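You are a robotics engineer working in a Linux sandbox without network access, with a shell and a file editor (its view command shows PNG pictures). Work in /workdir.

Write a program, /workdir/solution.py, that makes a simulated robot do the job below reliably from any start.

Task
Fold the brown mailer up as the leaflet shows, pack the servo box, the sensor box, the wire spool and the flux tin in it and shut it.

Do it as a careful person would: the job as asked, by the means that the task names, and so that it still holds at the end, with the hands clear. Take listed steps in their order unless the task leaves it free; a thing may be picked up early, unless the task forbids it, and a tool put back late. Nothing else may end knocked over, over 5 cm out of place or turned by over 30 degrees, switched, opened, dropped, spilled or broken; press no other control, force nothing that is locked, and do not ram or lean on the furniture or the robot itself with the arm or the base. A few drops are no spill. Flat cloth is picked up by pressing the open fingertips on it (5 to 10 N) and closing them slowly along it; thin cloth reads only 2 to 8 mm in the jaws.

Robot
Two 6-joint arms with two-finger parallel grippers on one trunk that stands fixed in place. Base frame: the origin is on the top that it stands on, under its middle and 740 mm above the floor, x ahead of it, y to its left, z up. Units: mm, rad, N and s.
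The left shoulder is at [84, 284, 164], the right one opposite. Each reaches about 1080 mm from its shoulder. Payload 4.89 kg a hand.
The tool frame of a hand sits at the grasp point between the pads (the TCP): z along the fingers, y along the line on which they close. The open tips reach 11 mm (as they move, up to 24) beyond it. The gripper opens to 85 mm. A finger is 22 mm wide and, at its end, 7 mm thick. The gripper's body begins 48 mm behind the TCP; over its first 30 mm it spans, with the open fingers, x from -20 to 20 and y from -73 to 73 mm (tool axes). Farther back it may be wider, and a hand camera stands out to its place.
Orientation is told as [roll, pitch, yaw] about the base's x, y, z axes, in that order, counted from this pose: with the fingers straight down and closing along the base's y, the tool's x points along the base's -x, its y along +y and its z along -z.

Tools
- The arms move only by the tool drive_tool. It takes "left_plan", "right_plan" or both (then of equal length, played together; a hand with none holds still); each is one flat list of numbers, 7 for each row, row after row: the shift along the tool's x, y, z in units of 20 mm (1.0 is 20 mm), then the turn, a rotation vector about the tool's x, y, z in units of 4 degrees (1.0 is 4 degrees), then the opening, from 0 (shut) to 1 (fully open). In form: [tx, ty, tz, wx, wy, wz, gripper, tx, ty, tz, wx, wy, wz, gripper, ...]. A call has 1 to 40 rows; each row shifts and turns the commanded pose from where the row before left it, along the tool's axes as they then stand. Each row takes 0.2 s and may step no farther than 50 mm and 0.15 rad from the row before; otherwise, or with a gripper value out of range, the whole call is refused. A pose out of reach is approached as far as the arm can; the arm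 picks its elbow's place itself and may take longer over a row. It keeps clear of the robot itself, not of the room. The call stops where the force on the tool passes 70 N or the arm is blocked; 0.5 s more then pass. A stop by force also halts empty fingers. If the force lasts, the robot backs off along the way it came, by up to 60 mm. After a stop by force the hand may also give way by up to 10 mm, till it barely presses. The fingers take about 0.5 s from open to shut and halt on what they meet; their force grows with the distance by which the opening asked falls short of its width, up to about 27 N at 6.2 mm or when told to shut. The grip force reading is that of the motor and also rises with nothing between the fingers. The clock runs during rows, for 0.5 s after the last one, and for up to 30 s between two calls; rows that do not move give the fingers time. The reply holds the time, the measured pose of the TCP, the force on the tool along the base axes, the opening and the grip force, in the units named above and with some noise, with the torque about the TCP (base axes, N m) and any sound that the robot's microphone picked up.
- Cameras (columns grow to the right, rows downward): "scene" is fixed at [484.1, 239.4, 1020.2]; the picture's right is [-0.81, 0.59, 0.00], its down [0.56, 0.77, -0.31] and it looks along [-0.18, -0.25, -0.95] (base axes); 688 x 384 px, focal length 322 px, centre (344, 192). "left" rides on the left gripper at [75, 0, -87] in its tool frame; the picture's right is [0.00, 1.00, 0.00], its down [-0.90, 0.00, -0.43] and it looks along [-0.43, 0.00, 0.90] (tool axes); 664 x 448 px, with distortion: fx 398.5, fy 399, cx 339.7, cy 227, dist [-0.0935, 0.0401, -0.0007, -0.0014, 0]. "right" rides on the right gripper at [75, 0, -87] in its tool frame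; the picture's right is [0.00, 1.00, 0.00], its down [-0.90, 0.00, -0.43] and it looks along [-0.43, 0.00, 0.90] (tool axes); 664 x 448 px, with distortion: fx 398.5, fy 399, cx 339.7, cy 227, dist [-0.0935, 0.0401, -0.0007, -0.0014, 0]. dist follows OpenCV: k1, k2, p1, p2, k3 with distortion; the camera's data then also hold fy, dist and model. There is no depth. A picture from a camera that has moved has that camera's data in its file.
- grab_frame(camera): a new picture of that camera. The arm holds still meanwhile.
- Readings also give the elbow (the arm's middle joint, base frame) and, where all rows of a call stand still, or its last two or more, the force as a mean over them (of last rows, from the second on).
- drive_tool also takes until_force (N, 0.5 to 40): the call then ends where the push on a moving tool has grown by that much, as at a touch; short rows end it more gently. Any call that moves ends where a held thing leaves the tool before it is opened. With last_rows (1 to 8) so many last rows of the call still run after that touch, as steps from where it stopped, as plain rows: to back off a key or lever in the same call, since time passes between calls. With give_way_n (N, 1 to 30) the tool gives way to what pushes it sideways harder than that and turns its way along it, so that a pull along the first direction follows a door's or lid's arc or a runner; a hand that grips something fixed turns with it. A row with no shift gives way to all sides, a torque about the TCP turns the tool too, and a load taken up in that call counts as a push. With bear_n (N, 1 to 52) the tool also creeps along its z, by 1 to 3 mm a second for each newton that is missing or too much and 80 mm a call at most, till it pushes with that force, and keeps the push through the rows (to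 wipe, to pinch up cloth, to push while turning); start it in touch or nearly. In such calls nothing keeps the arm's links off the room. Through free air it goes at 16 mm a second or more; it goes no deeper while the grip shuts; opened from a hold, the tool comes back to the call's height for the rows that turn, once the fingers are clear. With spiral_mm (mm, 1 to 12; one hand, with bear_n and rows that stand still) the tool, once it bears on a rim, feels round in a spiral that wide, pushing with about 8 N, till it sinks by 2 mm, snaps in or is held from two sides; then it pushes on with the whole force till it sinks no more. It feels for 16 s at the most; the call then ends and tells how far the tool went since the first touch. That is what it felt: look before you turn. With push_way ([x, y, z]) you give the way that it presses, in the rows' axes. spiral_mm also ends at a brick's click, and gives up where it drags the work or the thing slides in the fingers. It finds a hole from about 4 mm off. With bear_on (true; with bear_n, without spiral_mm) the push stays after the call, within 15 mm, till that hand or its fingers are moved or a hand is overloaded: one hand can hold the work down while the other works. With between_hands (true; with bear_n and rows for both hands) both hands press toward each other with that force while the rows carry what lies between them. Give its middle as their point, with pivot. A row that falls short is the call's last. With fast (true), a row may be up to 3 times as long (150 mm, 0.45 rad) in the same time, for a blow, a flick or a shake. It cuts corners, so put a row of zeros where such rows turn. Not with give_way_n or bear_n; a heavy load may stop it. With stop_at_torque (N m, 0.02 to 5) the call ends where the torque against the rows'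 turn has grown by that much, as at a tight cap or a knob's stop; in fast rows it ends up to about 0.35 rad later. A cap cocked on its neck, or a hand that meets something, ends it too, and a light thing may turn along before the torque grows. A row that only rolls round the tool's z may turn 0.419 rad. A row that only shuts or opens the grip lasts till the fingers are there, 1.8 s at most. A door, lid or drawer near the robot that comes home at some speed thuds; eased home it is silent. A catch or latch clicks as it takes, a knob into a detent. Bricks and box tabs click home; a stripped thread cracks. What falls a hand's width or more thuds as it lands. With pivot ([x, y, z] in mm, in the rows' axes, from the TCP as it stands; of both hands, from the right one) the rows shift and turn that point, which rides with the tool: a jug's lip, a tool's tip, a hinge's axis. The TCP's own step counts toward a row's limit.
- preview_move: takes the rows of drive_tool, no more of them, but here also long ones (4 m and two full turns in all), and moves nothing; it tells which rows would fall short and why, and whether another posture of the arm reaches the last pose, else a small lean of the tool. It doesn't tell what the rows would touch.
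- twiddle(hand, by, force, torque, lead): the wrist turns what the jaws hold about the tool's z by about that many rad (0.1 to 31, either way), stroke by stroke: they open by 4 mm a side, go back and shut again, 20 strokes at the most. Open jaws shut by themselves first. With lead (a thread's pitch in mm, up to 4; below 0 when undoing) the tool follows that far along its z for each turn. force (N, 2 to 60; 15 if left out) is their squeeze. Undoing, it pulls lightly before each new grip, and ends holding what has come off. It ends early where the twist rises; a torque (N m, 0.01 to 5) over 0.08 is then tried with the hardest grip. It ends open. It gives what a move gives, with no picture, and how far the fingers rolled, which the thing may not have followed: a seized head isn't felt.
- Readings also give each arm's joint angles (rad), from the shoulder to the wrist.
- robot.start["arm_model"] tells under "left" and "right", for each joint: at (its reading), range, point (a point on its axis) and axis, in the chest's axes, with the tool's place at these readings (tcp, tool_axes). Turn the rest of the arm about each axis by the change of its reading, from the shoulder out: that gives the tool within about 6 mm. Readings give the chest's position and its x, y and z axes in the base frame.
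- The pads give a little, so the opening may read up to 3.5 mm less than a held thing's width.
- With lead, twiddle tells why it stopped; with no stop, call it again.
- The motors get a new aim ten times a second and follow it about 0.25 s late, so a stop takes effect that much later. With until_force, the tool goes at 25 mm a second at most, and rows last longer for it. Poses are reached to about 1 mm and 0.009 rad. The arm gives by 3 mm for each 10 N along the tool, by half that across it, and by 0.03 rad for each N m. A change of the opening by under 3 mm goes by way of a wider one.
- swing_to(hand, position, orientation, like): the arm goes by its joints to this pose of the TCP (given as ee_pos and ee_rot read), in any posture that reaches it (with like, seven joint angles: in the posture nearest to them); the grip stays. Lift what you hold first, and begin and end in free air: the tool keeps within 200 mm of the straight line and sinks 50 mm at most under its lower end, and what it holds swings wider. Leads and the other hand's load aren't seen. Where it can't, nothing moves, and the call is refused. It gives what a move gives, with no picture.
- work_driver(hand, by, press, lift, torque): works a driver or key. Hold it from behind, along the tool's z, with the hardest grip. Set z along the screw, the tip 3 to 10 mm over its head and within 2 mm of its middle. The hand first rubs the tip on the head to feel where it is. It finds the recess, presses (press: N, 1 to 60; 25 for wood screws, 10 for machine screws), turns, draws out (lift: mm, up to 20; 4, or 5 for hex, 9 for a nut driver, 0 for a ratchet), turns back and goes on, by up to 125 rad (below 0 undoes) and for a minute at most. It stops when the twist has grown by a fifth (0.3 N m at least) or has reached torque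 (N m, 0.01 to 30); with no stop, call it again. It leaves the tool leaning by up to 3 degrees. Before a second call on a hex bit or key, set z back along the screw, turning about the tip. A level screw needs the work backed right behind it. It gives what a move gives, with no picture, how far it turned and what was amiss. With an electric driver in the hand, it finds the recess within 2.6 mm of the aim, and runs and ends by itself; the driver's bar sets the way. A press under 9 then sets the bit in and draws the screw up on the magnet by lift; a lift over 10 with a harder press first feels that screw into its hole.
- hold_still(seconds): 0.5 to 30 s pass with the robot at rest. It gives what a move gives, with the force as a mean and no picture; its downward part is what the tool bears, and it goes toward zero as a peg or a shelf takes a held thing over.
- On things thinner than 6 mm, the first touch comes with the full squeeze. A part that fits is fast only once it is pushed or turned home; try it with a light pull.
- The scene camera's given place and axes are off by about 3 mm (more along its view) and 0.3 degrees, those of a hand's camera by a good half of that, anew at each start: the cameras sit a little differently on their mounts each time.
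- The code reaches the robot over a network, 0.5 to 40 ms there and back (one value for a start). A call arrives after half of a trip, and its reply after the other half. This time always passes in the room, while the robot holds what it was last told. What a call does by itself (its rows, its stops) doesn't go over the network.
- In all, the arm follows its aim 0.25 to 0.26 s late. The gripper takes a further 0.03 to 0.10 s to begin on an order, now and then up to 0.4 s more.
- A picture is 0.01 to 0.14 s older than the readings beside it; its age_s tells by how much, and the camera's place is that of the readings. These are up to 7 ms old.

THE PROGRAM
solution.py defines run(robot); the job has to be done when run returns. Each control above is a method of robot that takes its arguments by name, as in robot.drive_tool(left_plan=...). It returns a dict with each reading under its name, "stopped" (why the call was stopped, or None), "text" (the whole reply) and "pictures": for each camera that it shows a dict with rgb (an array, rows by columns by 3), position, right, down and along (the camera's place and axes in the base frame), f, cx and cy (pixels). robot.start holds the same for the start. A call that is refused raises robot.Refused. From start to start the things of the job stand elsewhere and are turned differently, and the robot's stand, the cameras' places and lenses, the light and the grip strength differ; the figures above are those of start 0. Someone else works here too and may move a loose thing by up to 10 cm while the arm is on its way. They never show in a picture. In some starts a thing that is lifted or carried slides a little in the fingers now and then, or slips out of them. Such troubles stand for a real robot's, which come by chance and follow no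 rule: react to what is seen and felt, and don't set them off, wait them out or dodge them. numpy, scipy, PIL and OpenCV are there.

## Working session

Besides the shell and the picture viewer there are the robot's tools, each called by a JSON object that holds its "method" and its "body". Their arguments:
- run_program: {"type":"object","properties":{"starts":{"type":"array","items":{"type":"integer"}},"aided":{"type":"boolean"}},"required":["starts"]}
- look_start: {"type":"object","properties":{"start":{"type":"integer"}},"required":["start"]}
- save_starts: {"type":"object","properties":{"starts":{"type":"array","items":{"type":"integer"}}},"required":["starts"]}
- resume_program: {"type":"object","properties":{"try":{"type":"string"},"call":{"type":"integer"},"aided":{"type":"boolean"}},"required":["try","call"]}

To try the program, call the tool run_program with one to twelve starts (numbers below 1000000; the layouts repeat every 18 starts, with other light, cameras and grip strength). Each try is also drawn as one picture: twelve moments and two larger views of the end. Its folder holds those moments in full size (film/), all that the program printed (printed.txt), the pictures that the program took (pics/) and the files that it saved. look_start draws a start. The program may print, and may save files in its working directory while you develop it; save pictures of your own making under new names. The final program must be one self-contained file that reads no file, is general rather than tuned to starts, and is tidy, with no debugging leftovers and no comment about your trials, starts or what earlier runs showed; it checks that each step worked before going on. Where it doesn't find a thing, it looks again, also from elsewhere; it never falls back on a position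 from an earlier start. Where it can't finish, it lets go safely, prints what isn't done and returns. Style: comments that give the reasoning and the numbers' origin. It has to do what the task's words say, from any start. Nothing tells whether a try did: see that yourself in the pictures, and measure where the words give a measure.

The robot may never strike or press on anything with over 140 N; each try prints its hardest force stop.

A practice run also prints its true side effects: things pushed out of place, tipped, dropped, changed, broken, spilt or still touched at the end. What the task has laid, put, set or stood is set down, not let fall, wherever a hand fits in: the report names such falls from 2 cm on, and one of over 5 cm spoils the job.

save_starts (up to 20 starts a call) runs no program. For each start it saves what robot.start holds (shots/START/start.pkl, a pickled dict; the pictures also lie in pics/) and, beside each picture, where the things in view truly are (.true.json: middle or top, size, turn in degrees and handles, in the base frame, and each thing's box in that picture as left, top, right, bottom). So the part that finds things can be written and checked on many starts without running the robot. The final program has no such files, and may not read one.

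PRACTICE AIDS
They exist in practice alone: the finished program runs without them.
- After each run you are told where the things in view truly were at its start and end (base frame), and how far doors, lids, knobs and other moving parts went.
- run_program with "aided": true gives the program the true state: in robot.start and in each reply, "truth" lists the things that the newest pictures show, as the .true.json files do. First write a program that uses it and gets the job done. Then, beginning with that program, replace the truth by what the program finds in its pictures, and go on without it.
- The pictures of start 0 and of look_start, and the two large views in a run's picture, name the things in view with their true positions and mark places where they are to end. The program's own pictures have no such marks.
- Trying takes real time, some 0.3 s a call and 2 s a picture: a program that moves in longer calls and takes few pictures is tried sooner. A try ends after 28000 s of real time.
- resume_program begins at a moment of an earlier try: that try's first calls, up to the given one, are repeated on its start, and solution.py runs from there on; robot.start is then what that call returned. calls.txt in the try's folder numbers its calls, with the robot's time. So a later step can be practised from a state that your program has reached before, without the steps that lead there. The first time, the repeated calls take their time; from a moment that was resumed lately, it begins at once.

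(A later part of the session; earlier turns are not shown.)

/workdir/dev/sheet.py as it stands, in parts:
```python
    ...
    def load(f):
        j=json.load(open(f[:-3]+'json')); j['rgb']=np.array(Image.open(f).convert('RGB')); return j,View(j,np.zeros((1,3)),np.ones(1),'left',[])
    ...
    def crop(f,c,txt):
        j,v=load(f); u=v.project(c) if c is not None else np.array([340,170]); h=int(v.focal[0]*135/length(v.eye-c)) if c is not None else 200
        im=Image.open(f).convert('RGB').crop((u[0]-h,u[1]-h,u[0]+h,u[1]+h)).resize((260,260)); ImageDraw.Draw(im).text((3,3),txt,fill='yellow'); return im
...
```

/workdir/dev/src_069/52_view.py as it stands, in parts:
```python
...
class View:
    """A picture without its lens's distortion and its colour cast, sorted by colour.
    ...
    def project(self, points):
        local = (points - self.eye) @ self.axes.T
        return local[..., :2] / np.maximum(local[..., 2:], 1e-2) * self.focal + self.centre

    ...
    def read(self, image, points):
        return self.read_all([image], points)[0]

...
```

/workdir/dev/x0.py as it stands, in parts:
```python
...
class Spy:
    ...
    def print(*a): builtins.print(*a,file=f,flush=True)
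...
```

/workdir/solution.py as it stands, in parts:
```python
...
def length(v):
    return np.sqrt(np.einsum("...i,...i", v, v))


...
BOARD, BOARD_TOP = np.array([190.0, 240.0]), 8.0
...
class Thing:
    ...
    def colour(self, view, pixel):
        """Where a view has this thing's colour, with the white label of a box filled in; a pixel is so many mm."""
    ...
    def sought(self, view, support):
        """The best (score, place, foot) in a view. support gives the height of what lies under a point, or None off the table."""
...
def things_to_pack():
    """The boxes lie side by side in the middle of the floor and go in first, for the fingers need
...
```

View /tmp/sheet.png

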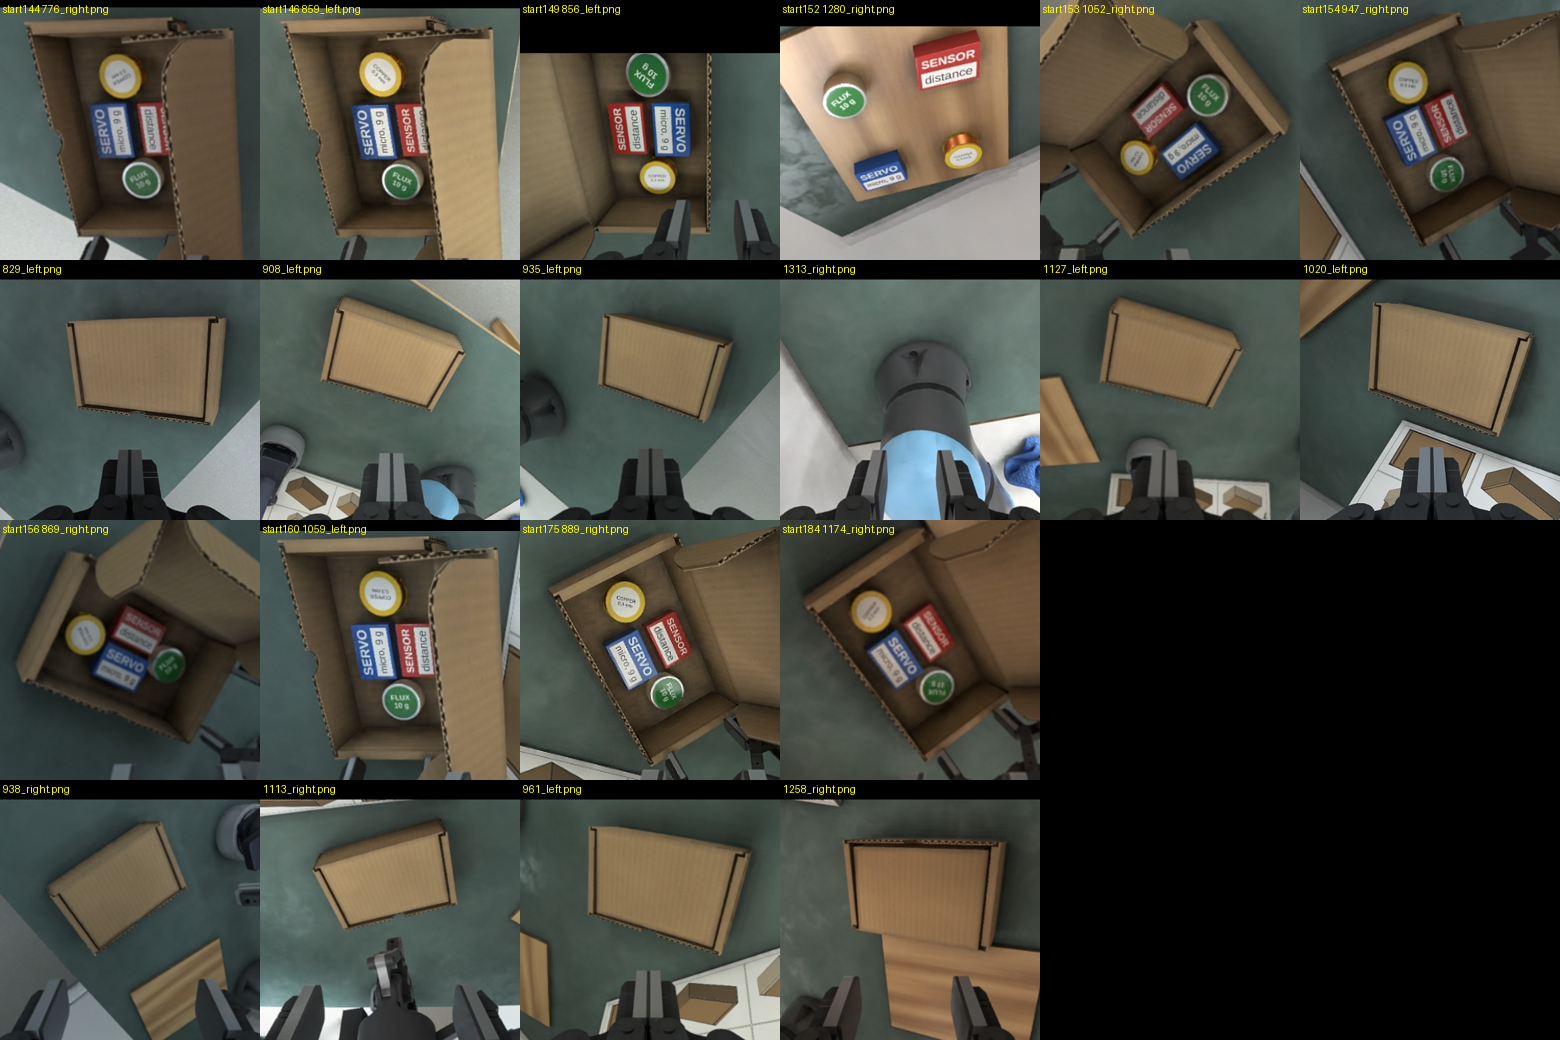

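View /workdir/runs/070_start152/film.png

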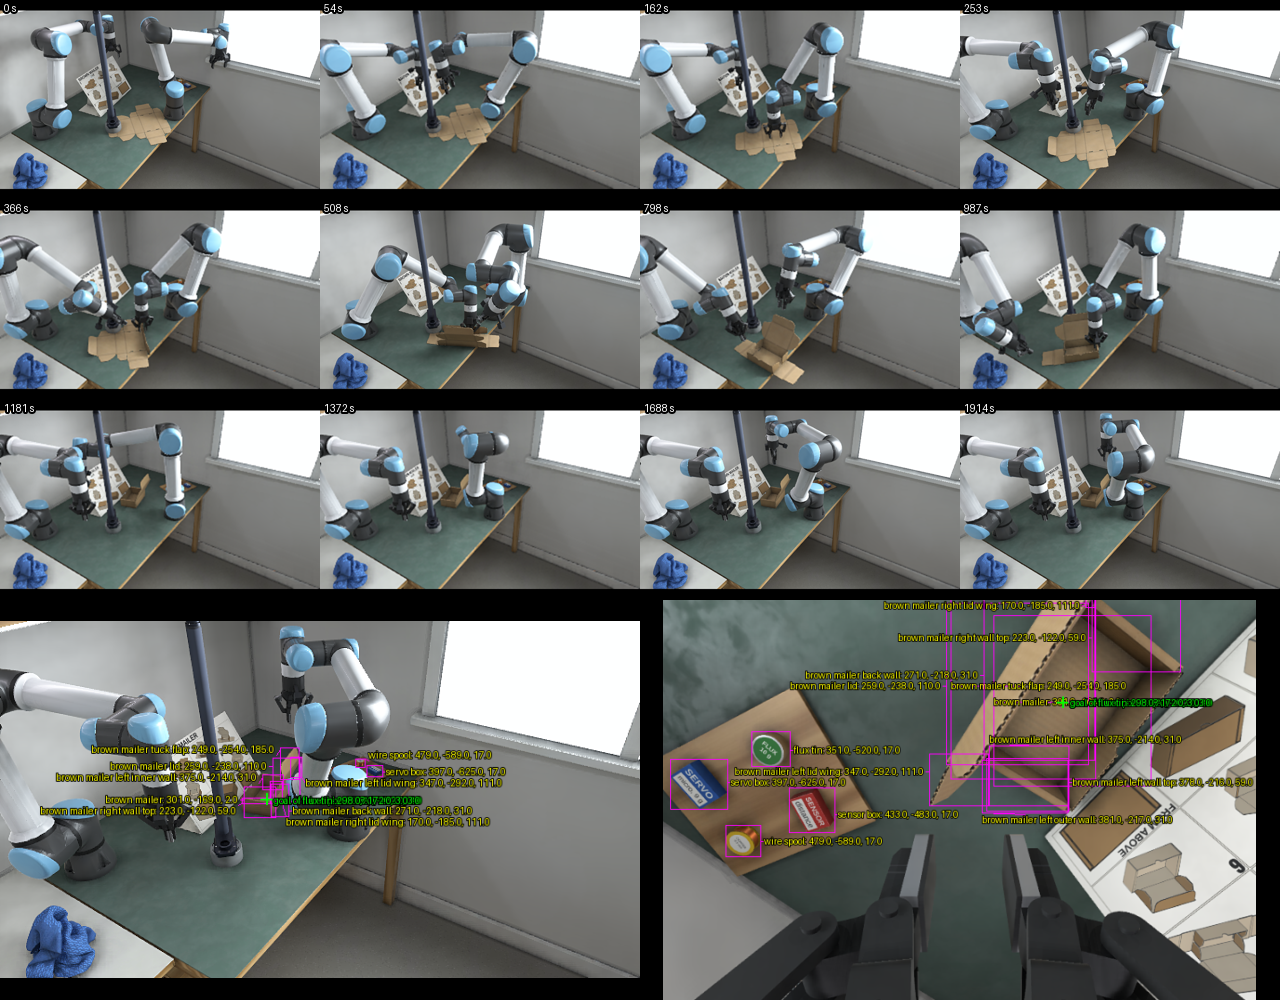

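```bash
cd /workdir && sed -n 195,285p src/72_look.py; cat src/58_things.py
```

```text
            self.mailer = before
        if not pinned_down(fit):
            raise Lost("the mailer cannot be made out")
        self.adopt(fit.state)

    def seek_mailer(self):
        """Look all over the table for a mailer that is not where it should be."""
        views, table = [self.view("scene")], self.room.table
        for y in (-350, 0, 350):
            with contextlib.suppress(Trouble):
                views.append(self.view_points(table.at(0, y) + np.vstack([ring(300, 0, 8), ring(120, 0, 8)]), (500, 600)))
        places = np.array([(*table.at(x, y)[:2], yaw) for x in range(-375, 376, 25) for y in range(-550, 551, 25)
                           for yaw in range(0, 360, 20)])
        self.adopt(relocated([self.of_mailer(view) for view in views], state_of(self.mailer), places, 10))

    def glance(self, hand):
        """Check and sharpen what is known of the mailer, from where a hand is about to go in. One that does not fit
        is followed up by a proper look. It may just show too little, so after that only a gross misfit counts."""
        view = self.view(hand)
        views = [self.of_mailer(view)]
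        fit = fitted(views, [state_of(self.mailer)], {}, spreads(2.2, 2.0))
        if borne_out(views, fit, 0.62):
            self.adopt(fit.state)
        elif self.doubts < (4 if fit.match < 0.35 else 1):
            self.doubts += 1
            raise Surprise("the mailer does not look as it did")
        return view

    def might_be(self, alternatives):
        """Which of some other foldings of the shut box the pictures cannot rule out."""
        box = self.mailer.folded({"lid": 90.0, "tuck": 90.0})
        contest = Contest(state_of(box), [state_of(box.folded(changes)) for changes in alternatives])
        possible = np.ones(len(alternatives), bool)

        def doubt(hand, eye, axes, shown):
            return 25 * contest.doubts(eye, self.telling(eye, shown))[possible].mean()

        for _ in range(3):
            view = self.view_from_best(box.origin + 75 * EZ, (300, 380), doubt)
            possible &= ~contest.refuted(self.of_mailer(view))
            if not possible.any():
                break
        return possible

    def overlies(self, point, thing):
        """Whether a point is too close to a packed thing for another one to stand on the floor with its middle there."""
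        off = np.abs(self.mailer.from_base(point)[:2] - thing.spot)
        return (length(off) - thing.width / 2 if thing.round else max(off - thing.size[:2] / 2)) < 6

    def support(self, point):
        """The height of what a thing at this point would stand on; None off the table."""
        if (np.abs(self.mailer.from_base(point)[:2]) < [SIDE_X, WALL_Y]).all():
            below = [thing for thing in self.things if thing.packed and self.overlies(point, thing)]
            return CARD + max((thing.height for thing in below), default=0)
        if self.board.distance(point * [1, 1, 0] + EZ) < 3:
            return BOARD_TOP
        return 0.0 if self.room.on_table(point) > 0 else None

    def note_things(self, view, things=None, enough=SEEN):
        """Take over the places of those things that a view shows, and return them. Off the board each is an obstacle."""
        view, found = view.without(self.leaflet.corners()), []
        for thing in things or self.things:
            score, place, foot, face = max(thing.sightings(view, self.support), key=lambda sighting: sighting[0])
            if score > enough:
                if thing.place is not None:  # a box looks the same when turned by half, a round thing always
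                    place[2] = thing.place[2] + (0 if thing.round else wrap(place[2] - thing.place[2], 180))
                thing.place, thing.foot = place, foot
                found.append(thing.lay(face))
        self.room.things[2:] = [thing.slab() for thing in self.things if thing.place is not None and not thing.foot]
        return found

    def search(self, thing):
        """Look for a thing: where it was, wherever the scene camera has a trace of it, and then all over the table."""
        def targets():
            if thing.place is not None:
                yield thing.slab().origin, 110
            yield self.board.origin, 150
            yield self.mailer.origin, 120
            if self.note_things(self.view("scene"), [thing], HINTED):
                yield thing.slab().origin, 60
            spots = [self.room.table.at(x, y) for x in (-280, 0, 280) for y in (-450, -150, 150, 450)]
            yield from [(spot, 170) for spot in sorted(spots, key=lambda spot: length(spot - self.board.origin))]

        for middle, radius in targets():
            with contextlib.suppress(Trouble):
                points = middle + np.vstack([ring(radius, 0, 8), ring(radius / 3, 0, 8)])
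                view = self.view_points(points, (330, 420))
                if thing in self.note_things(view, [other for other in self.things if other is thing or not other.packed]):
                    return
        raise Trouble(f"the {thing.name} was not found")


# ---------------------------------------------------------------------------- the things to pack
def ring(radius, z, count=20):
    return np.array([radius * heading(angle) + z * EZ for angle in np.arange(count) * 360 / count])


def frame(half_x, half_y, z):
    corners = np.array(rectangle(-half_x, half_x, -half_y, half_y))
    points = np.linspace(corners, np.roll(corners, -1, 0), 12)[1:-1].reshape(-1, 2)
    return np.column_stack([points, np.full(len(points), z)])


Face = collections.namedtuple("Face", "size hue saturation rings")


class Thing:
    """A small box or a round thing, known by the colour of the face that lies up: a hue and a least saturation in the plane
    of a View's two ratios, or no hue for bare metal. Its marks are rings of points that have to show that colour, or must not."""

    def __init__(self, name, spot, *faces):
        self.name, self.spot, self.faces = name, spot, faces
        self.place, self.foot, self.packed, self.missed_at = None, BOARD_TOP, False, np.full(2, np.inf)
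        self.lifted = False  # and not set down since: outside the fingers it has fallen, and may lie any way up
        self.lay(faces[0])

    def lay(self, face):
        self.face, (size, self.hue, self.saturation, rings) = face, face
        self.size, self.round, self.width, self.height = np.array(size, float), bool(rings), size[0], size[2]
        marks = ([(ring(radius, self.height), sign) for radius, sign in rings]
                 or [(frame(*(self.size[:2] / 2 - 1.5 * sign), self.height), sign) for sign in SIDES])
        self.marks = np.vstack([points for points, _ in marks])
        self.signs = np.concatenate([np.full(len(points), sign) for points, sign in marks])
        nearest_side = (np.abs(self.marks[:, :2]) - self.size[:2] / 2).argmax(1)
        self.outward = np.sign(self.marks) * np.eye(3)[nearest_side] * (not self.round)
        return self

    def slab(self):
        outline = ring(self.width / 2, 0, 12)[:, :2] if self.round else centred(self.size)
        return Slab([*self.place[:2], self.foot + self.height / 2], turn(EZ, self.place[2]), outline, self.height / 2)

    def grips(self, leans=(0,)):
        """Ways to grip this thing, as (the camera's heading from the thing's own, lean toward it, width).
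        Only an upright grip over a box's length is of use in the mailer."""
        sides = [(camera, self.width) for camera in (range(0, 360, 20) if self.round else (90, -90))]
        sides += [(camera, self.size[1]) for camera in (0, 180) if any(leans) and not self.round]
        return [(camera, lean, width) for camera, width in sides for lean in leans]

    def gripped(self, camera, lean, width):
        """The tool's pose for a grip. Leaning pads reach past the middle, so that their lowest corners are there."""
        side = self.place[2] + camera
        R = tool_axes(side, lean, side)
        tips = np.r_[self.place[:2], self.foot + GRIP_HEIGHT + TIP[0] * abs(R[2, 0])]
        tips = tips - 0.7 * TIP[0] * np.sign(lean) * heading(side)
        return tips - tip_reach(width) * R[:, 2], R

    def colour(self, view, pixel):
        """Where a view has this thing's colour, with the white label of a box filled in; a pixel is so many mm."""
        a, b = view.ratios[..., 0], view.ratios[..., 1]
        if self.hue is None:  # it mirrors the ceiling, which is pale
            grey = ramp(np.hypot(a, b), 1.3 * self.saturation, self.saturation)
            return (grey * ramp(view.light - np.median(view.light), 0, 0.2) * view.free).astype(np.float32)
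        off_hue = np.abs(wrap(np.degrees(np.arctan2(b, a)) - self.hue[0]))
        image = ramp(off_hue, 1.3 * self.hue[1], self.hue[1]) * ramp(np.hypot(a, b), 0.8 * self.saturation, 1.2 * self.saturation)
        image = (image * view.free).astype(np.float32)
        return image if self.round else cv2.morphologyEx(image, cv2.MORPH_CLOSE, np.ones((int(9 / pixel) * 2 + 1,) * 2))

    def scores(self, view, image, feet, axes):
        """For arrays of poses: the share of the coloured marks that show the colour, less that of the others.
        Where a side of a box faces the camera, the colour ends at its lower edge."""
        points, outward = feet[:, None] + self.marks @ np.swapaxes(axes, 1, 2), self.outward @ np.swapaxes(axes, 1, 2)
        points = points - (_dot(outward, view.eye - points) > 0)[..., None] * self.height * axes[:, None, :, 2]
        values, free = view.read_all([image, view.free], points)
        shares = [(values * free)[..., side].sum(-1) / np.maximum(free[..., side].sum(-1), 0.8 * side.sum())
                  for side in (self.signs > 0, self.signs < 0)]
        return shares[0] - shares[1]

    def sought(self, view, support):
        """The best (score, place, foot) in a view. support gives the height of what lies under a point, or None off the table."""
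        def on_plane(pixel, z):
            ray = (pixel - view.centre) / view.focal @ view.axes[:2] + view.axes[2]
            return view.eye + ray * (z - view.eye[2]) / min(ray[2], -0.05)

        pixel = length(on_plane(view.centre, self.height) - view.eye) / view.focal[0]
        image, best = self.colour(view, pixel), (0.0, None, None)
        _, _, sizes, middles = cv2.connectedComponentsWithStats((image > 0.5).astype(np.uint8))
        blobs = [i for i in np.argsort(-sizes[:, 4]) if i and sizes[i, 4] * pixel ** 2 > 80]
        for middle in middles[blobs[:5]]:
            foot = support(on_plane(middle, self.height + CARD))
            if foot is None:
                continue
            start = on_plane(middle, foot + self.height * (1 if self.round else 0.6))[:2]
            best = max(best, (*self._sharpened(view, image, pixel, start, foot), foot), key=lambda found: found[0])
        return best

    def sightings(self, view, support):
        """(score, place, foot, face) for each face that may lie up. A face without a label is more easily mistaken."""
        for i, face in enumerate(self.faces if self.lifted else [self.face]):
            score, place, foot = copy.copy(self).lay(face).sought(view, support)
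            yield score - (0.15 if i else 0), place, foot, face

    def _sharpened(self, view, image, pixel, start, foot):
        """The best (score, place) near a point, first in a much blurred image and then in a sharper one."""
        def score_of(places):
            return self.scores(view, soft, places * [1, 1, 0] + foot * EZ, placed(places, EZ[None])[1])

        starts = [np.r_[start, yaw] for yaw in ([0] if self.round else range(0, 180, 45))]
        for blur in (3.0, 0.8):
            soft, steps = cv2.GaussianBlur(image, (0, 0), max(blur / pixel, 0.5)), blur * np.array([1, 1, 0 if self.round else 3])
            place, score = max((climb(score_of, start, steps, 2) for start in starts), key=lambda found: found[1])
            starts = [place]
        return score, place

    def slide_in(self, view, p, R):
        """How far this thing lies off the middle of the fingers that hold it, along the tool's x."""
        image, slides = self.colour(view, 0.3), np.arange(-14, 14.1, 0.5)
        feet = p + (tip_reach(self.width) + GRIP_HEIGHT) * R[:, 2] + np.outer(slides, R[:, 0])
        scores = self.scores(view, cv2.GaussianBlur(image, (0, 0), 3), feet, R[None, :, [1, 0, 2]] * [1, 1, -1])
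        return slides[np.argmax(scores - 0.005 * np.abs(slides))]


def things_to_pack():
    """The boxes lie side by side in the middle of the floor and go in first, for the fingers need
    the room at their ends; the round things then stand there, and are held from front and back."""
    def box(size, hue, saturation):
        return Face(size, hue, saturation, ()), Face((size[0], size[2], size[1]), hue, saturation, ())

    spool = Face((38, 38, 18), (-99, 13), 0.55, [(11.5, -1), (16.3, 1), (21, -1)])
    tin = Face((39, 39, 17), (-42, 17), 0.33, [(15.2, 1), (18.2, -1)])
    plain = [(9, 1), (15.5, 1), (17, 1), (22, -1)]  # the undersides have no label
    return [Thing("servo box", (0, -19), *box((52, 36, 18), (58, 32), 0.22)),
            Thing("sensor box", (0, 24), *box((50, 34, 17), (180, 24), 0.42)),
            Thing("wire spool", (-51, 1), spool, spool._replace(rings=plain)),
            Thing("flux tin", (51, 1), tin, Face(tin.size, None, 0.14, plain))]
```

```bash
cd /workdir && cat src/70_bench.py; ls runs/070_start152/pics/*.png | sed 's|.*/||' | sort -n | tail -120 | tr '\n' ' '; sed -n 1,60p src/72_look.py
```

```text
# ---------------------------------------------------------------------------- getting about
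LOAD_RADIUS = np.array([42.0])  # round the middle of the pads, enough for any of the things to pack
HOMES = np.array(list(itertools.product((150.0, 300, 450), (-280, -420, -560), (330, 430))))  # for the right hand


class Bench:
    """The robot at its table: gets the hands about."""

    def __init__(self, robot):
        self.arms, self.rng = Arms(robot), np.random.default_rng(2)
        self.room = self.leaflet = self.mailer = self.holding = None

    def slack_function(self, hand, opening, alone=False):
        other = self.arms.balls(OTHER[hand])
        other = [part[-len(LINK_RADII):][FIXED_LINKS] for part in other] if alone else other
        card = list(self.mailer.slabs().values()) if self.mailer else []
        gripper = np.zeros(len(gripper_balls(opening)[1]), bool)
        moving, outer = ~np.r_[gripper, FIXED_LINKS], ~np.r_[gripper, LOW_LINKS]

        def slack_of(q):
            slack, balls, radii = self.room.arm_slack(hand, q, opening)
            if self.arms.carrying == hand:
                # The ball round a load is wider than the load, so a lack of this gap counts for less.
                past = slab_gap(card + self.room.things, balls[..., :PAD_BALLS, :].mean(-2, keepdims=True), LOAD_RADIUS)
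                slack = np.minimum(slack, np.maximum(past, past / 2))
            # Work may lie closer to the leaflet than travel should, so a lack of that gap counts for less.
            past_leaflet = slab_gap([self.leaflet], balls[..., outer, :], radii[outer]) - LEAFLET_GAP
            return np.minimum.reduce([slack, ball_gap(balls, radii, *other) - HANDS_GAP - 6 - self.room.caution,
                                      np.maximum(past_leaflet, past_leaflet / 4),
                                      slab_gap(card, balls[..., moving, :], radii[moving]) - 12])
        return slack_of

    def path_to(self, hand, p, R, opening, alone=False, detours=True):
        goal, reach = inverse_kinematics(hand, p, R)
        slack_of = self.slack_function(hand, max(opening, self.arms.opening[hand]), alone)
        if reach < 0 or slack_of(goal) < -12:
            return None
        return find_path(hand, self.arms.joints(hand), goal, slack_of, self.arms.trail[hand], detours)

    def travel(self, hand, p, R, opening):
        """Take a hand through free air to a pose; the other arm makes way if need be."""
        path = self.path_to(hand, p, R, opening)
        if path is None and not self.holding:
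            wanted = self.path_to(hand, p, R, opening, alone=True)
            if wanted:
                line = np.vstack([joint_line(a, b, 90) for a, b in zip(wanted, wanted[1:])])
                self.park(OTHER[hand], self.room.arm_slack(hand, line, opening, rough=True)[1:])
                path = self.path_to(hand, p, R, opening)
        if path is None:
            raise NoWay(f"the {hand} arm has no free way")
        self.arms.follow(hand, path, opening, rest=2)

    def park(self, hand, *keep_off):
        """Take an arm to the nearest posture that is well clear of some sets of balls."""
        arms = self.arms
        now, opening = arms.joints(hand), arms.opening[hand]
        balls = np.vstack([np.column_stack([b.reshape(-1, 3), np.resize(r, b.size // 3)]) for b, r in keep_off])
        balls = np.vstack([balls, balls + [0, 0, 70, 0]])  # an arm that hangs just over the other one boxes it in
        balls = balls[np.unique(np.round(balls / 25), axis=0, return_index=True)[1]]

        def gap_at(q):
            own, radii = self.room.arm_slack(hand, q, opening, rough=True)[1:]
            moving = length(own - ARM_BASE * MIRROR[hand] * [1, 1, 0.5]) > 125
            return ball_gap(own[moving], radii[moving], balls[:, :3], balls[:, 3])

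        if gap_at(now) > 45:
            return
        (p, R), rng, slack_of = arms.aim[hand], self.rng, self.slack_function(hand, opening)
        R = np.array([R, tool_axes(np.degrees(np.arctan2(R[1, 0], R[0, 0])))] * 150)
        p = p + rng.normal(size=(300, 3)) * [200, 200, 0] + EZ * rng.uniform(0, 350, (300, 1))
        for _ in range(5):
            q, reach = inverse_kinematics(hand, p, R)
            q = q[(reach > 0.05) & (slack_of(q) > 3)]
            gap = np.array([gap_at(posture) for posture in q])
            cost = length((q - now) * JOINT_SWEEP) + 8 * np.maximum(80 - gap, 0) + 15 * np.maximum(20 - slack_of(q), 0)
            for i in [i for i in np.argsort(cost) if gap[i] > HANDS_GAP + 15][:3]:
                path = find_path(hand, now, q[i], slack_of, arms.trail[hand])
                if path:
                    return arms.follow(hand, path)
            # Nothing nearby will do, so the search goes on round the clearest postures so far, and anywhere.
            q = q[np.argsort(-gap)[:15]].repeat(40, 0)
            q = np.vstack([q + 0.25 * rng.normal(size=q.shape), any_postures(rng, 2000, *JOINT_RANGE.T)])
            p, R, _ = forward_kinematics(hand, q)
        raise NoWay(f"the {hand} arm cannot make way")

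    def clear_away(self, hand, *keep_off):
        """Park an arm; if the other one has it boxed in, that one draws back first."""
        try:
            self.park(hand, *keep_off)
        except Trouble:
            balls, radii = self.arms.balls(hand)
            self.park(OTHER[hand], (balls, radii + 90))
            self.park(hand, *keep_off)

    def rise_over_leaflet(self, hand):
        """A hand may begin so close to the leaflet, even astride of its edge, that straight up is its only safe way."""
        lack = LEAFLET_SLOPE[2] + 2 * LEAFLET_GAP + tip_reach(FULL_OPENING) - self.arms.aim[hand][0][2]
        if lack > 0 and slab_gap([self.leaflet], *self.arms.balls(hand)) < 2 * LEAFLET_GAP:
            self.arms.shift(hand, lack * EZ, step=15)

    def go_home(self, hand):
        """Take an arm to a plain posture in open air on its own side, from which most ways are free."""
        arms, p = self.arms, HOMES * MIRROR[hand]
        q, reach = inverse_kinematics(hand, p, np.broadcast_to(TOOL_DOWN, (len(p), 3, 3)))
        slack_of = self.slack_function(hand, arms.opening[hand])
        slack = np.minimum(slack_of(q), 100 * reach)
        for i in np.argsort(-slack)[:2]:
            path = slack[i] > 0 and find_path(hand, arms.joints(hand), q[i], slack_of, arms.trail[hand])
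            if path:
                return arms.follow(hand, path)

    def swept(self, hand, move):
        return self.room.pose_slack(hand, *self.mailer.to_base(move.p, move.R), move.opening)[2:]

948_right.png 951_right.png 954_right.png 955_scene.png 958_right.png 961_right.png 964_right.png 967_right.png 970_right.png 973_right.png 976_right.png 979_right.png 982_right.png 985_right.png 988_right.png 991_right.png 996_right.png 999_right.png 1002_right.png 1005_right.png 1006_scene.png 1009_right.png 1012_right.png 1017_right.png 1020_right.png 1023_right.png 1026_right.png 1029_right.png 1034_right.png 1037_right.png 1040_right.png 1045_right.png 1048_right.png 1051_right.png 1054_right.png 1058_right.png 1061_right.png 1062_scene.png 1065_right.png 1068_right.png 1071_right.png 1074_right.png 1077_right.png 1080_right.png 1083_right.png 1086_right.png 1089_right.png 1092_right.png 1095_right.png 1098_right.png 1103_right.png 1106_right.png 1109_right.png 1112_right.png 1113_scene.png 1116_right.png 1119_right.png 1122_right.png 1125_right.png 1128_right.png 1131_right.png 1134_right.png 1138_right.png 1141_right.png 1144_right.png 1149_right.png 1152_right.png 1155_right.png 1158_right.png 1161_right.png 1164_right.png 1167_right.png 1168_scene.png 1171_right.png 1174_right.png 1177_right.png 1180_right.png 1183_right.png 1186_right.png 1189_right.png 1194_right.png 1197_right.png 1200_right.png 1203_right.png 1206_right.png 1211_right.png 1214_right.png 1217_right.png 1220_right.png 1221_scene.png 1224_right.png 1227_right.png 1230_right.png 1233_right.png 1236_right.png 1239_right.png 1242_right.png 1247_right.png 1250_right.png 1253_right.png 1258_right.png 1261_right.png 1264_right.png 1267_right.png 1270_right.png 1273_right.png 1276_right.png 1277_scene.png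 1280_right.png 1283_right.png 1286_right.png 1289_right.png 1292_right.png 1295_right.png 1298_right.png 1301_right.png 1304_right.png 1307_right.png 1310_right.png 1313_right.png 
# ---------------------------------------------------------------------------- looking
CAMERA_PLACE, CAMERA_AXES = np.array([75.0, 0, -87]), unit([[0, 1, 0], [-0.9, 0, -0.43], [-0.43, 0, 0.9]])
CAMERA_FIELD = np.array([0.78, 0.53])  # tangents of half a picture's width and height
GAZE = unit([-0.23, 0, 0.97])  # the middle of what the fingers leave free of the picture, in tool axes
VIEW_TOOLS = np.array([tool_axes(side, lean, side + aside) for side in range(0, 360, 30)
                       for lean, aside in ((0, 0), (18, 0), (35, 0), (-15, 0), (25, 90), (25, -90))])
LOAD_CORNERS = np.array(list(itertools.product((-26, 26), (-31, 31), (0, 32))))  # round a thing in the fingers, in tool axes
SEEN, HINTED = 0.55, 0.2  # scores of a thing that is plainly seen, and of a trace that is worth a closer look


class Lookout(Bench):
    """Keeps track of the room, the mailer and the things to pack."""

    def __init__(self, robot):
        super().__init__(robot)
        self.mounts, self.casts = {camera: np.zeros(6) for camera in CAMERA_SLOTS}, {camera: [] for camera in CAMERA_SLOTS}
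        self.things, self.board = things_to_pack(), None
        self.doubts = 0  # how many glances have led to a second look since the last step

    def view(self, camera, picture=None):
        balls, radii = zip(*[self.arms.balls(hand) for hand in HANDS])
        view = View(picture or self.arms.picture(camera), np.vstack(balls), np.concatenate(radii), camera, self.casts[camera])
        return view.corrected(self.mounts[camera])

    def of_mailer(self, view):
        """The board and the leaflet's drawings are as brown as the mailer, and the things hide parts of it."""
        hulls = [self.leaflet.corners(), self.board.corners(BOARD_TOP / 2)]
        for thing in self.things:
            if thing.packed:
                thing.place = self.spot_for(thing)
            if thing.place is not None:
                slab = thing.slab().grown(5)
                hulls.append(np.vstack([slab.corners(slab.half), slab.corners(-slab.half)]))
        if self.arms.carrying:
            p, R = self.arms.pose(self.arms.carrying)
            hulls.append(p + LOAD_CORNERS @ R.T)
        return functools.reduce(View.without, hulls, view)

    def telling(self, eye, shown):
        """Narrows a viewpoint's shown() to the points that of_mailer leaves in its picture."""
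        return lambda points: shown(points) & ~(self.leaflet.met_by(eye, points) | self.board.met_by(eye, points))

    def spot_for(self, thing):
        return self.mailer.place + self.mailer.axes @ [*thing.spot, 0]

    def view_from_best(self, target, distances, doubt, hands=HANDS):
        """Take a free hand to a viewpoint, and a picture from there. doubt(hand, eye, axes, shown) is what
        a viewpoint would leave open, where shown(points) tells which of some points it sees."""
        arms, R = self.arms, np.tile(VIEW_TOOLS, (len(distances), 1, 1))
        eyes = target - np.repeat(distances, len(VIEW_TOOLS))[:, None] * (R @ GAZE)
        p, options, rated = eyes - R @ CAMERA_PLACE, [], []
        for hand in hands:
            if not self.holding or self.holding[0] != hand:
                q, reach = inverse_kinematics(hand, p, R)
                some = np.flatnonzero(reach > 0)
                costs = (length((q[some] - arms.joints(hand)) * JOINT_SWEEP) / 600
                         - comfort(self.slack_function(hand, arms.opening[hand])(q[some]) - 5))
                options += [(cost, hand, i, q[i]) for cost, i in zip(costs, some) if np.isfinite(cost)]
        for cost, hand, i, q in sorted(options, key=lambda option: option[0])[:90]:
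```

```bash
cd /workdir && cat > /tmp/a.py <<'EOF'
import glob,json
exec(open('/workdir/solution.py').read())
from PIL import Image,ImageDraw
d='/workdir/runs/070_start152'
fs=sorted(glob.glob(d+'/pics/*.png'),key=lambda f:int(f.split('/')[-1].split('_')[0]))
true=np.array([397,-625,26.])
tiles=[]
for f in fs:
    n=int(f.split('/')[-1].split('_')[0])
    if n>1010: break
    j=json.load(open(f[:-3]+'json')); j['rgb']=np.array(Image.open(f).convert('RGB'))
    cam=f.split('_')[-1][:-4]
    v=View(j,np.zeros((1,3)),np.ones(1),cam,[])
    u=v.project(true)
    H,W=j['rgb'].shape[:2]
    if (true-v.eye)@v.axes[2]>0 and 15<u[0]<W-15 and 15<u[1]<H-15:
        t=things_to_pack()[0]
        s,p,_=t.sought(v,lambda p:BOARD_TOP)
        r=true-v.eye
        print(f.split('/')[-1],round(float(s),2),None if p is None else p.round(),'dist',round(length(r)),'tilt',round(np.degrees(np.arccos(-r[2]/length(r)))))
        h=int(v.focal[0]*55/length(r)); box=(u[0]-h,u[1]-h,u[0]+h,u[1]+h)
        a=Image.fromarray(j['rgb']).crop(box).resize((150,150)); ImageDraw.Draw(a).text((2,2),f.split('/')[-1]+' %.2f'%s,fill='yellow')
        px=length(r)/v.focal[0]
        b=Image.fromarray((255*t.colour(v,px)).astype(np.uint8)).convert('RGB').crop(box).resize((150,150))
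        tiles.append((a,b))
Wn=10; S=Image.new('RGB',(150*Wn,300*((len(tiles)+Wn-1)//Wn)))
for i,(a,b) in enumerate(tiles): S.paste(a,(150*(i%Wn),300*(i//Wn))); S.paste(b,(150*(i%Wn),300*(i//Wn)+150))
S.save('/tmp/a.png')
EOF
python3 /tmp/a.py; cat src/52_view.py; sed -n 95,150p src/72_look.py; grep -n "def " src/74_work.py
```

```text
000_scene.png 0.15 [1520.  523.  106.] dist 2017 tilt 60
000_right.png 0.17 [ 398. -624.   27.] dist 446 tilt 44
005_right.png 0.84 [ 396. -622.   27.] dist 413 tilt 28
013_scene.png 0.15 [ 38. 386.  50.] dist 2017 tilt 60
043_right.png 0.27 [ 335. -730.  150.] dist 806 tilt 69
048_right.png 0.04 [ 1507. -1474.    51.] dist 821 tilt 75
074_right.png 0.0 None dist 741 tilt 80
092_scene.png 0.19 [ 107. -627.   57.] dist 2017 tilt 60
180_scene.png 0.19 [ 110. -642.  146.] dist 2017 tilt 60
184_scene.png 0.14 [341. 532. 126.] dist 2017 tilt 60
188_scene.png 0.13 [340. 532. -55.] dist 2017 tilt 60
227_left.png 0.0 None dist 967 tilt 84
312_right.png 0.21 [  62. -622.   57.] dist 1028 tilt 69
330_right.png 0.0 [ 3085. -2030.    50.] dist 1073 tilt 78
348_scene.png 0.13 [ 389. -534.   72.] dist 2017 tilt 60
352_scene.png 0.12 [ 343. -125.   -6.] dist 2017 tilt 60
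356_scene.png 0.12 [ 656. -405.   80.] dist 2017 tilt 60
431_left.png 0.16 [  67. -423.  -58.] dist 1131 tilt 85
682_left.png 0.18 [-310. -107.   81.] dist 1177 tilt 85
707_left.png 0.0 None dist 1162 tilt 82
766_right.png 0.28 [ 393. -599.  110.] dist 654 tilt 52
769_right.png 0.47 [ 398. -629.   26.] dist 417 tilt 50
772_right.png 0.42 [ 398. -628.   28.] dist 379 tilt 59
776_scene.png 0.14 [115. 592.  47.] dist 2017 tilt 60
779_right.png 0.51 [ 399. -628.  206.] dist 416 tilt 53
782_right.png 0.42 [ 399. -625.   28.] dist 516 tilt 50
821_right.png 0.33 [ 400. -631.  184.] dist 655 tilt 50
824_right.png 0.49 [ 398. -628.   26.] dist 417 tilt 49
827_right.png 0.42 [ 398. -628.   28.] dist 378 tilt 58
831_scene.png 0.14 [115. 592.  46.] dist 2017 tilt 60
834_right.png 0.49 [ 398. -629.   26.] dist 410 tilt 49
837_right.png 0.51 [ 399. -628.   26.] dist 413 tilt 52
840_right.png 0.23 [ 395. -622.    0.] dist 519 tilt 50
883_right.png 0.5 [ 399. -628.   27.] dist 411 tilt 49
886_right.png 0.64 [ 398. -622.  208.] dist 435 tilt 37
891_right.png 0.3 [-186. -298.   11.] dist 653 tilt 50
894_right.png 0.49 [ 398. -629.   26.] dist 414 tilt 49
897_right.png 0.42 [ 398. -628.  208.] dist 376 tilt 58
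901_scene.png 0.14 [115. 591.  47.] dist 2017 tilt 60
904_right.png 0.5 [ 398. -628.   26.] dist 415 tilt 52
907_right.png 0.42 [ 399. -625.   26.] dist 517 tilt 50
948_right.png 0.49 [ 398. -629.   27.] dist 413 tilt 49
951_right.png 0.42 [ 398. -628.   28.] dist 378 tilt 58
955_scene.png 0.14 [112. 588.  45.] dist 2017 tilt 60
958_right.png 0.52 [ 399. -628.   26.] dist 414 tilt 52
961_right.png 0.42 [ 399. -625.   26.] dist 519 tilt 50
996_right.png 0.31 [-185. -297.   10.] dist 653 tilt 49
999_right.png 0.49 [ 398. -629.   27.] dist 413 tilt 49
1002_right.png 0.43 [ 398. -628.   28.] dist 376 tilt 58
1006_scene.png 0.14 [112. 588.  46.] dist 2017 tilt 60
1009_right.png 0.49 [ 398. -628.   26.] dist 415 tilt 52

# ---------------------------------------------------------------------------- pictures
MAST_BALLS = np.vstack([MAST_FOOT, [(*(POLE_START + t * POLE_WAY), POLE_RADIUS) for t in np.arange(0, 1100, 22.0)]])


def ramp(values, low, high):
    return np.clip((values - low) / (high - low), 0, 1)


def hidden(eye, rays, balls, radii):
    """Which unit rays from an eye meet one of the balls. Those round the eye itself are left out."""
    offsets = balls - eye
    far = length(offsets) > radii + 14
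    return (rays @ offsets[far].T > np.sqrt(_dot(offsets, offsets) - np.minimum(radii, length(offsets)) ** 2 + 1e-6)[far]).any(-1)


class View:
    """A picture without its lens's distortion and its colour cast, sorted by colour.

    Colours are told by two logarithmic ratios, which do not change with brightness. Against the robot's own
    grey parts, green over red and blue over green read about (0.16, -0.04) on the table and
    (-0.15, -0.22) on card; the packing board is a little richer than card. What the grey parts have read
    in this camera's pictures is gathered in casts."""

    def __init__(self, picture, balls, radii, camera, casts):
        self.camera, self.eye = camera, np.array(picture["position"], float)
        self.axes = np.array([picture[name] for name in ("right", "down", "along")], float)
        self.focal = np.array([picture["f"], picture.get("fy", picture["f"])], float)
        self.centre = np.array([picture["cx"], picture["cy"]]) - 0.5
        rgb = np.ascontiguousarray(picture["rgb"][..., :3])
        if "dist" in picture:
            lens = np.array([[self.focal[0], 0, self.centre[0]], [0, self.focal[1], self.centre[1]], [0, 0, 1]])
            rgb = cv2.undistort(rgb, lens, np.array(picture["dist"], float))
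        self.size = rgb.shape[1::-1]
        balls, radii = np.vstack([balls, MAST_BALLS[:, :3]]), np.r_[radii, MAST_BALLS[:, 3]]
        rays = self.rays(4)
        self.free = 1 - self.enlarged(hidden(self.eye, rays, balls, radii + 4))
        self.free[[0, 1, -2, -1]], self.free[:, [0, 1, -2, -1]] = 0, 0
        logs = np.log(cv2.GaussianBlur(rgb.astype(np.float32), (0, 0), 0.8) + 4)
        ratios = np.diff(logs, axis=2)
        grey = self.enlarged(hidden(self.eye, rays, balls[:-len(MAST_BALLS)], 0.55 * radii[:-len(MAST_BALLS)])) > 0.5
        if grey.sum() > 300 and self.eye[2] > 230:  # lower down, the fingers mirror the colour of what lies under them
            casts.append(np.median(ratios[grey], 0))
        self.ratios = ratios - (np.median(casts, 0) if casts else 0)
        self.light = logs.mean(2) - 4
        a, b = self.ratios[..., 0], self.ratios[..., 1]
        warmth, off_hue = -0.56 * a - 0.83 * b, np.abs(0.83 * a - 0.56 * b)
        self.brown = ramp(warmth, 0.07, 0.19) * ramp(off_hue - 0.25 * warmth, 0.14, 0.06) * ramp(warmth, 0.85, 0.7)
        self.green = ramp(a, 0.05, 0.11) * ramp(b - 0.5 * a, 0.04, -0.02)
        # Cut edges show their flutes, so they stand out from the card behind them by contrast.
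        mean, square = [cv2.GaussianBlur(self.light ** power, (0, 0), np.clip(1.1 * self.focal[0] / self.eye[2], 1.2, 3))
                        for power in (1, 2)]
        self.contrast = np.sqrt(np.abs(square - mean ** 2))

    def corrected(self, offset):
        """This view with its camera shifted (mm) and turned (degrees), both in its own axes."""
        view = copy.copy(self)
        view.eye, view.axes = self.eye + offset[:3] @ self.axes, self.axes @ turn(offset[3:] @ self.axes, 1).T
        return view

    def rays(self, step):
        """Unit rays through the middles of blocks of pixels."""
        columns, rows = [(np.arange(n // step) + 0.5) * n / (n // step) - 0.5 for n in self.size]
        pixels = (np.stack(np.meshgrid(columns, rows), -1) - self.centre) / self.focal
        return unit(pixels @ self.axes[:2] + self.axes[2])

    def enlarged(self, blocks):
        return cv2.resize(blocks.astype(np.float32), self.size)

    def project(self, points):
        local = (points - self.eye) @ self.axes.T
        return local[..., :2] / np.maximum(local[..., 2:], 1e-2) * self.focal + self.centre

    def read_all(self, images, points):
        """The values of some images where these points appear, 0 outside of them."""
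        pixels = self.project(points).clip(-9, 4000).astype(np.float32)
        count = pixels[..., 0].size
        rows = np.resize(pixels, (count // 1000 + 1, 1000, 2))  # OpenCV limits a map's width and height
        values = [cv2.remap(image.astype(np.float32, copy=False), rows, None, cv2.INTER_LINEAR) for image in images]
        return [some.ravel()[:count].reshape(pixels.shape[:-1]) for some in values]

    def read(self, image, points):
        return self.read_all([image], points)[0]

    def read_card(self, points):
        return self.read_all([self.brown, self.contrast, self.free], points)

    def outline(self, points):
        """The hull of some points' images, for OpenCV's drawing with 4 bits of fraction."""
        return cv2.convexHull(np.round(16 * self.project(points).clip(-4000, 4000)).astype(np.int32))

    def without(self, points):
        """This view, but for what the hull of these points hides."""
        view = copy.copy(self)
        if ((points - self.eye) @ self.axes[2]).min() > 1:
            view.free = cv2.fillConvexPoly(self.free.copy(), self.outline(points), 0, shift=4)
        return view

        def doubt(hand, eye, axes, shown):
            shown = self.telling(eye, shown)
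            visible = shown(rims.points)
            left_open = sigmas(information + rims.promise(hand, eye, axes, visible))
            return (((left_open / wanted) ** 2).sum() + 3 * (1 - visible.mean())
                    + (4 * contest.doubts(eye, shown).sum() if contest else 0)
                    + 3 * sum(ramp(length(eye - view.eye), 160, 40) for view in earlier))
        return self.of_mailer(self.view_from_best(weights @ rims.points / weights.sum(), distances, doubt, hands))

    def find_room(self, views, margin):
        """Returns whether all was plainly seen. The leaflet and the board are taken so much bigger than they are."""
        table = find_table(views)
        leaflet, leaflet_score = find_leaflet(views, table)
        self.leaflet = leaflet_slab(leaflet)
        views = [view.without(self.leaflet.corners()) for view in views]
        blank, blank_score = find_blank(views, table)
        self.mailer = Mailer(*blank)
        board, board_score = find_board(views, table, self.mailer)
        self.board = Slab([*board[:2], BOARD_TOP / 2], turn(EZ, board[2]), centred(BOARD), BOARD_TOP / 2)
        loaded_board = Slab([*board[:2], 13], self.board.axes, centred(BOARD), 14)
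        self.room = Room(table, walls_by(table, leaflet, board), [self.leaflet.grown(margin), loaded_board.grown(margin / 4)],
                         {hand: self.arms.joints(hand)[0] for hand in HANDS})
        return min(leaflet_score, blank_score, board_score) > 0.25

    def survey(self):
        """A first guess at the room from the start's pictures is enough to go and look at its parts."""
        views = [self.view(camera, picture) for camera, picture in self.arms.robot.start["pictures"].items()]
        self.find_room(views, 40)
        for hand in HANDS:
            with contextlib.suppress(Trouble):
                self.rise_over_leaflet(hand)
        for distances in ((450, 550), (350, 620), (400, 500)):
            for points, facing in ((self.board.corners(), EZ), (self.leaflet.corners(), self.leaflet.axes[:, 2]),
                                   (self.mailer.origin + rim_points(FLAT) @ self.mailer.axes.T, EZ)):
                with contextlib.suppress(Trouble):
                    views.append(self.view_points(np.vstack([points, points.mean(0)]), distances, facing))
            views.append(self.view("scene"))
            if self.find_room(views, 0):
                break
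            self.find_room(views, 40)
            views = views[-8:]
        else:
            raise Trouble("the blank, the board or the leaflet was not found")
        self.calibrate()
        for view in views:
            self.note_things(view)

    def calibrate(self):
        """The flat blank, seen from several sides, tells how the hands' cameras sit on their mounts."""
        state, views = state_of(self.mailer), []
        spread, wanted = spreads(30, 0.01, 0.65), spreads(1.0, np.inf, 0.16)
        wanted[CAMERA_SLOTS["scene"]] = np.inf
        fit = Fit(state, np.diag(spread ** -2.0), spread, 1.0)
        for hand in HANDS:
            with contextlib.suppress(Trouble):
                self.clear_away(OTHER[hand], (self.mailer.origin + np.outer([100, 250, 400], EZ), np.full(3, 170.0)))
14:    def __init__(self, robot):
19:    def press(self, hand, way, newtons, farthest):
32:    def take_hold(self, hand, hold, *keep_off, newtons=HOLD_FORCE):
59:    def set_back_wall(self, hand):
71:    def let_go(self):
85:    def retreat(self):
99:    def in_mailer(self, hand):
104:    def slide(self, hand, grip, chain):
134:    def grips_to_slide(self):
146:    def make_room(self, task, hands=HANDS, elsewhere=False):
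149:        def merit_at(place):
154:        def merit_with_exit(place):
170:    def prepare(self, task):
186:    def pick(self, hand, move):
207:    def push(self, hand, move, dwell=0.0, tilt=0):
223:    def roll(self, hand, move):
253:    def bend(self, hand, move, dwell):
264:    def tuck_in(self, hand, move):
277:    def try_lid(self, hand, move):
288:    def _press_lid(self, hand, poses, away):
296:    def best_grasp(self, thing, grips, hands=HANDS):
313:    def come_over(self, hand, p, R, opening):
319:    def pick_up(self, thing, grips, hand):
347:    def set_down(self, thing, moved):
364:    def put_back(self, thing):
372:    def unload(self):
386:    def free_spot(self, thing, grasp):
408:    def bring_out(self, thing, again):
423:    def check_load(self, thing):
428:    def stow(self, hand, move, thing):
```

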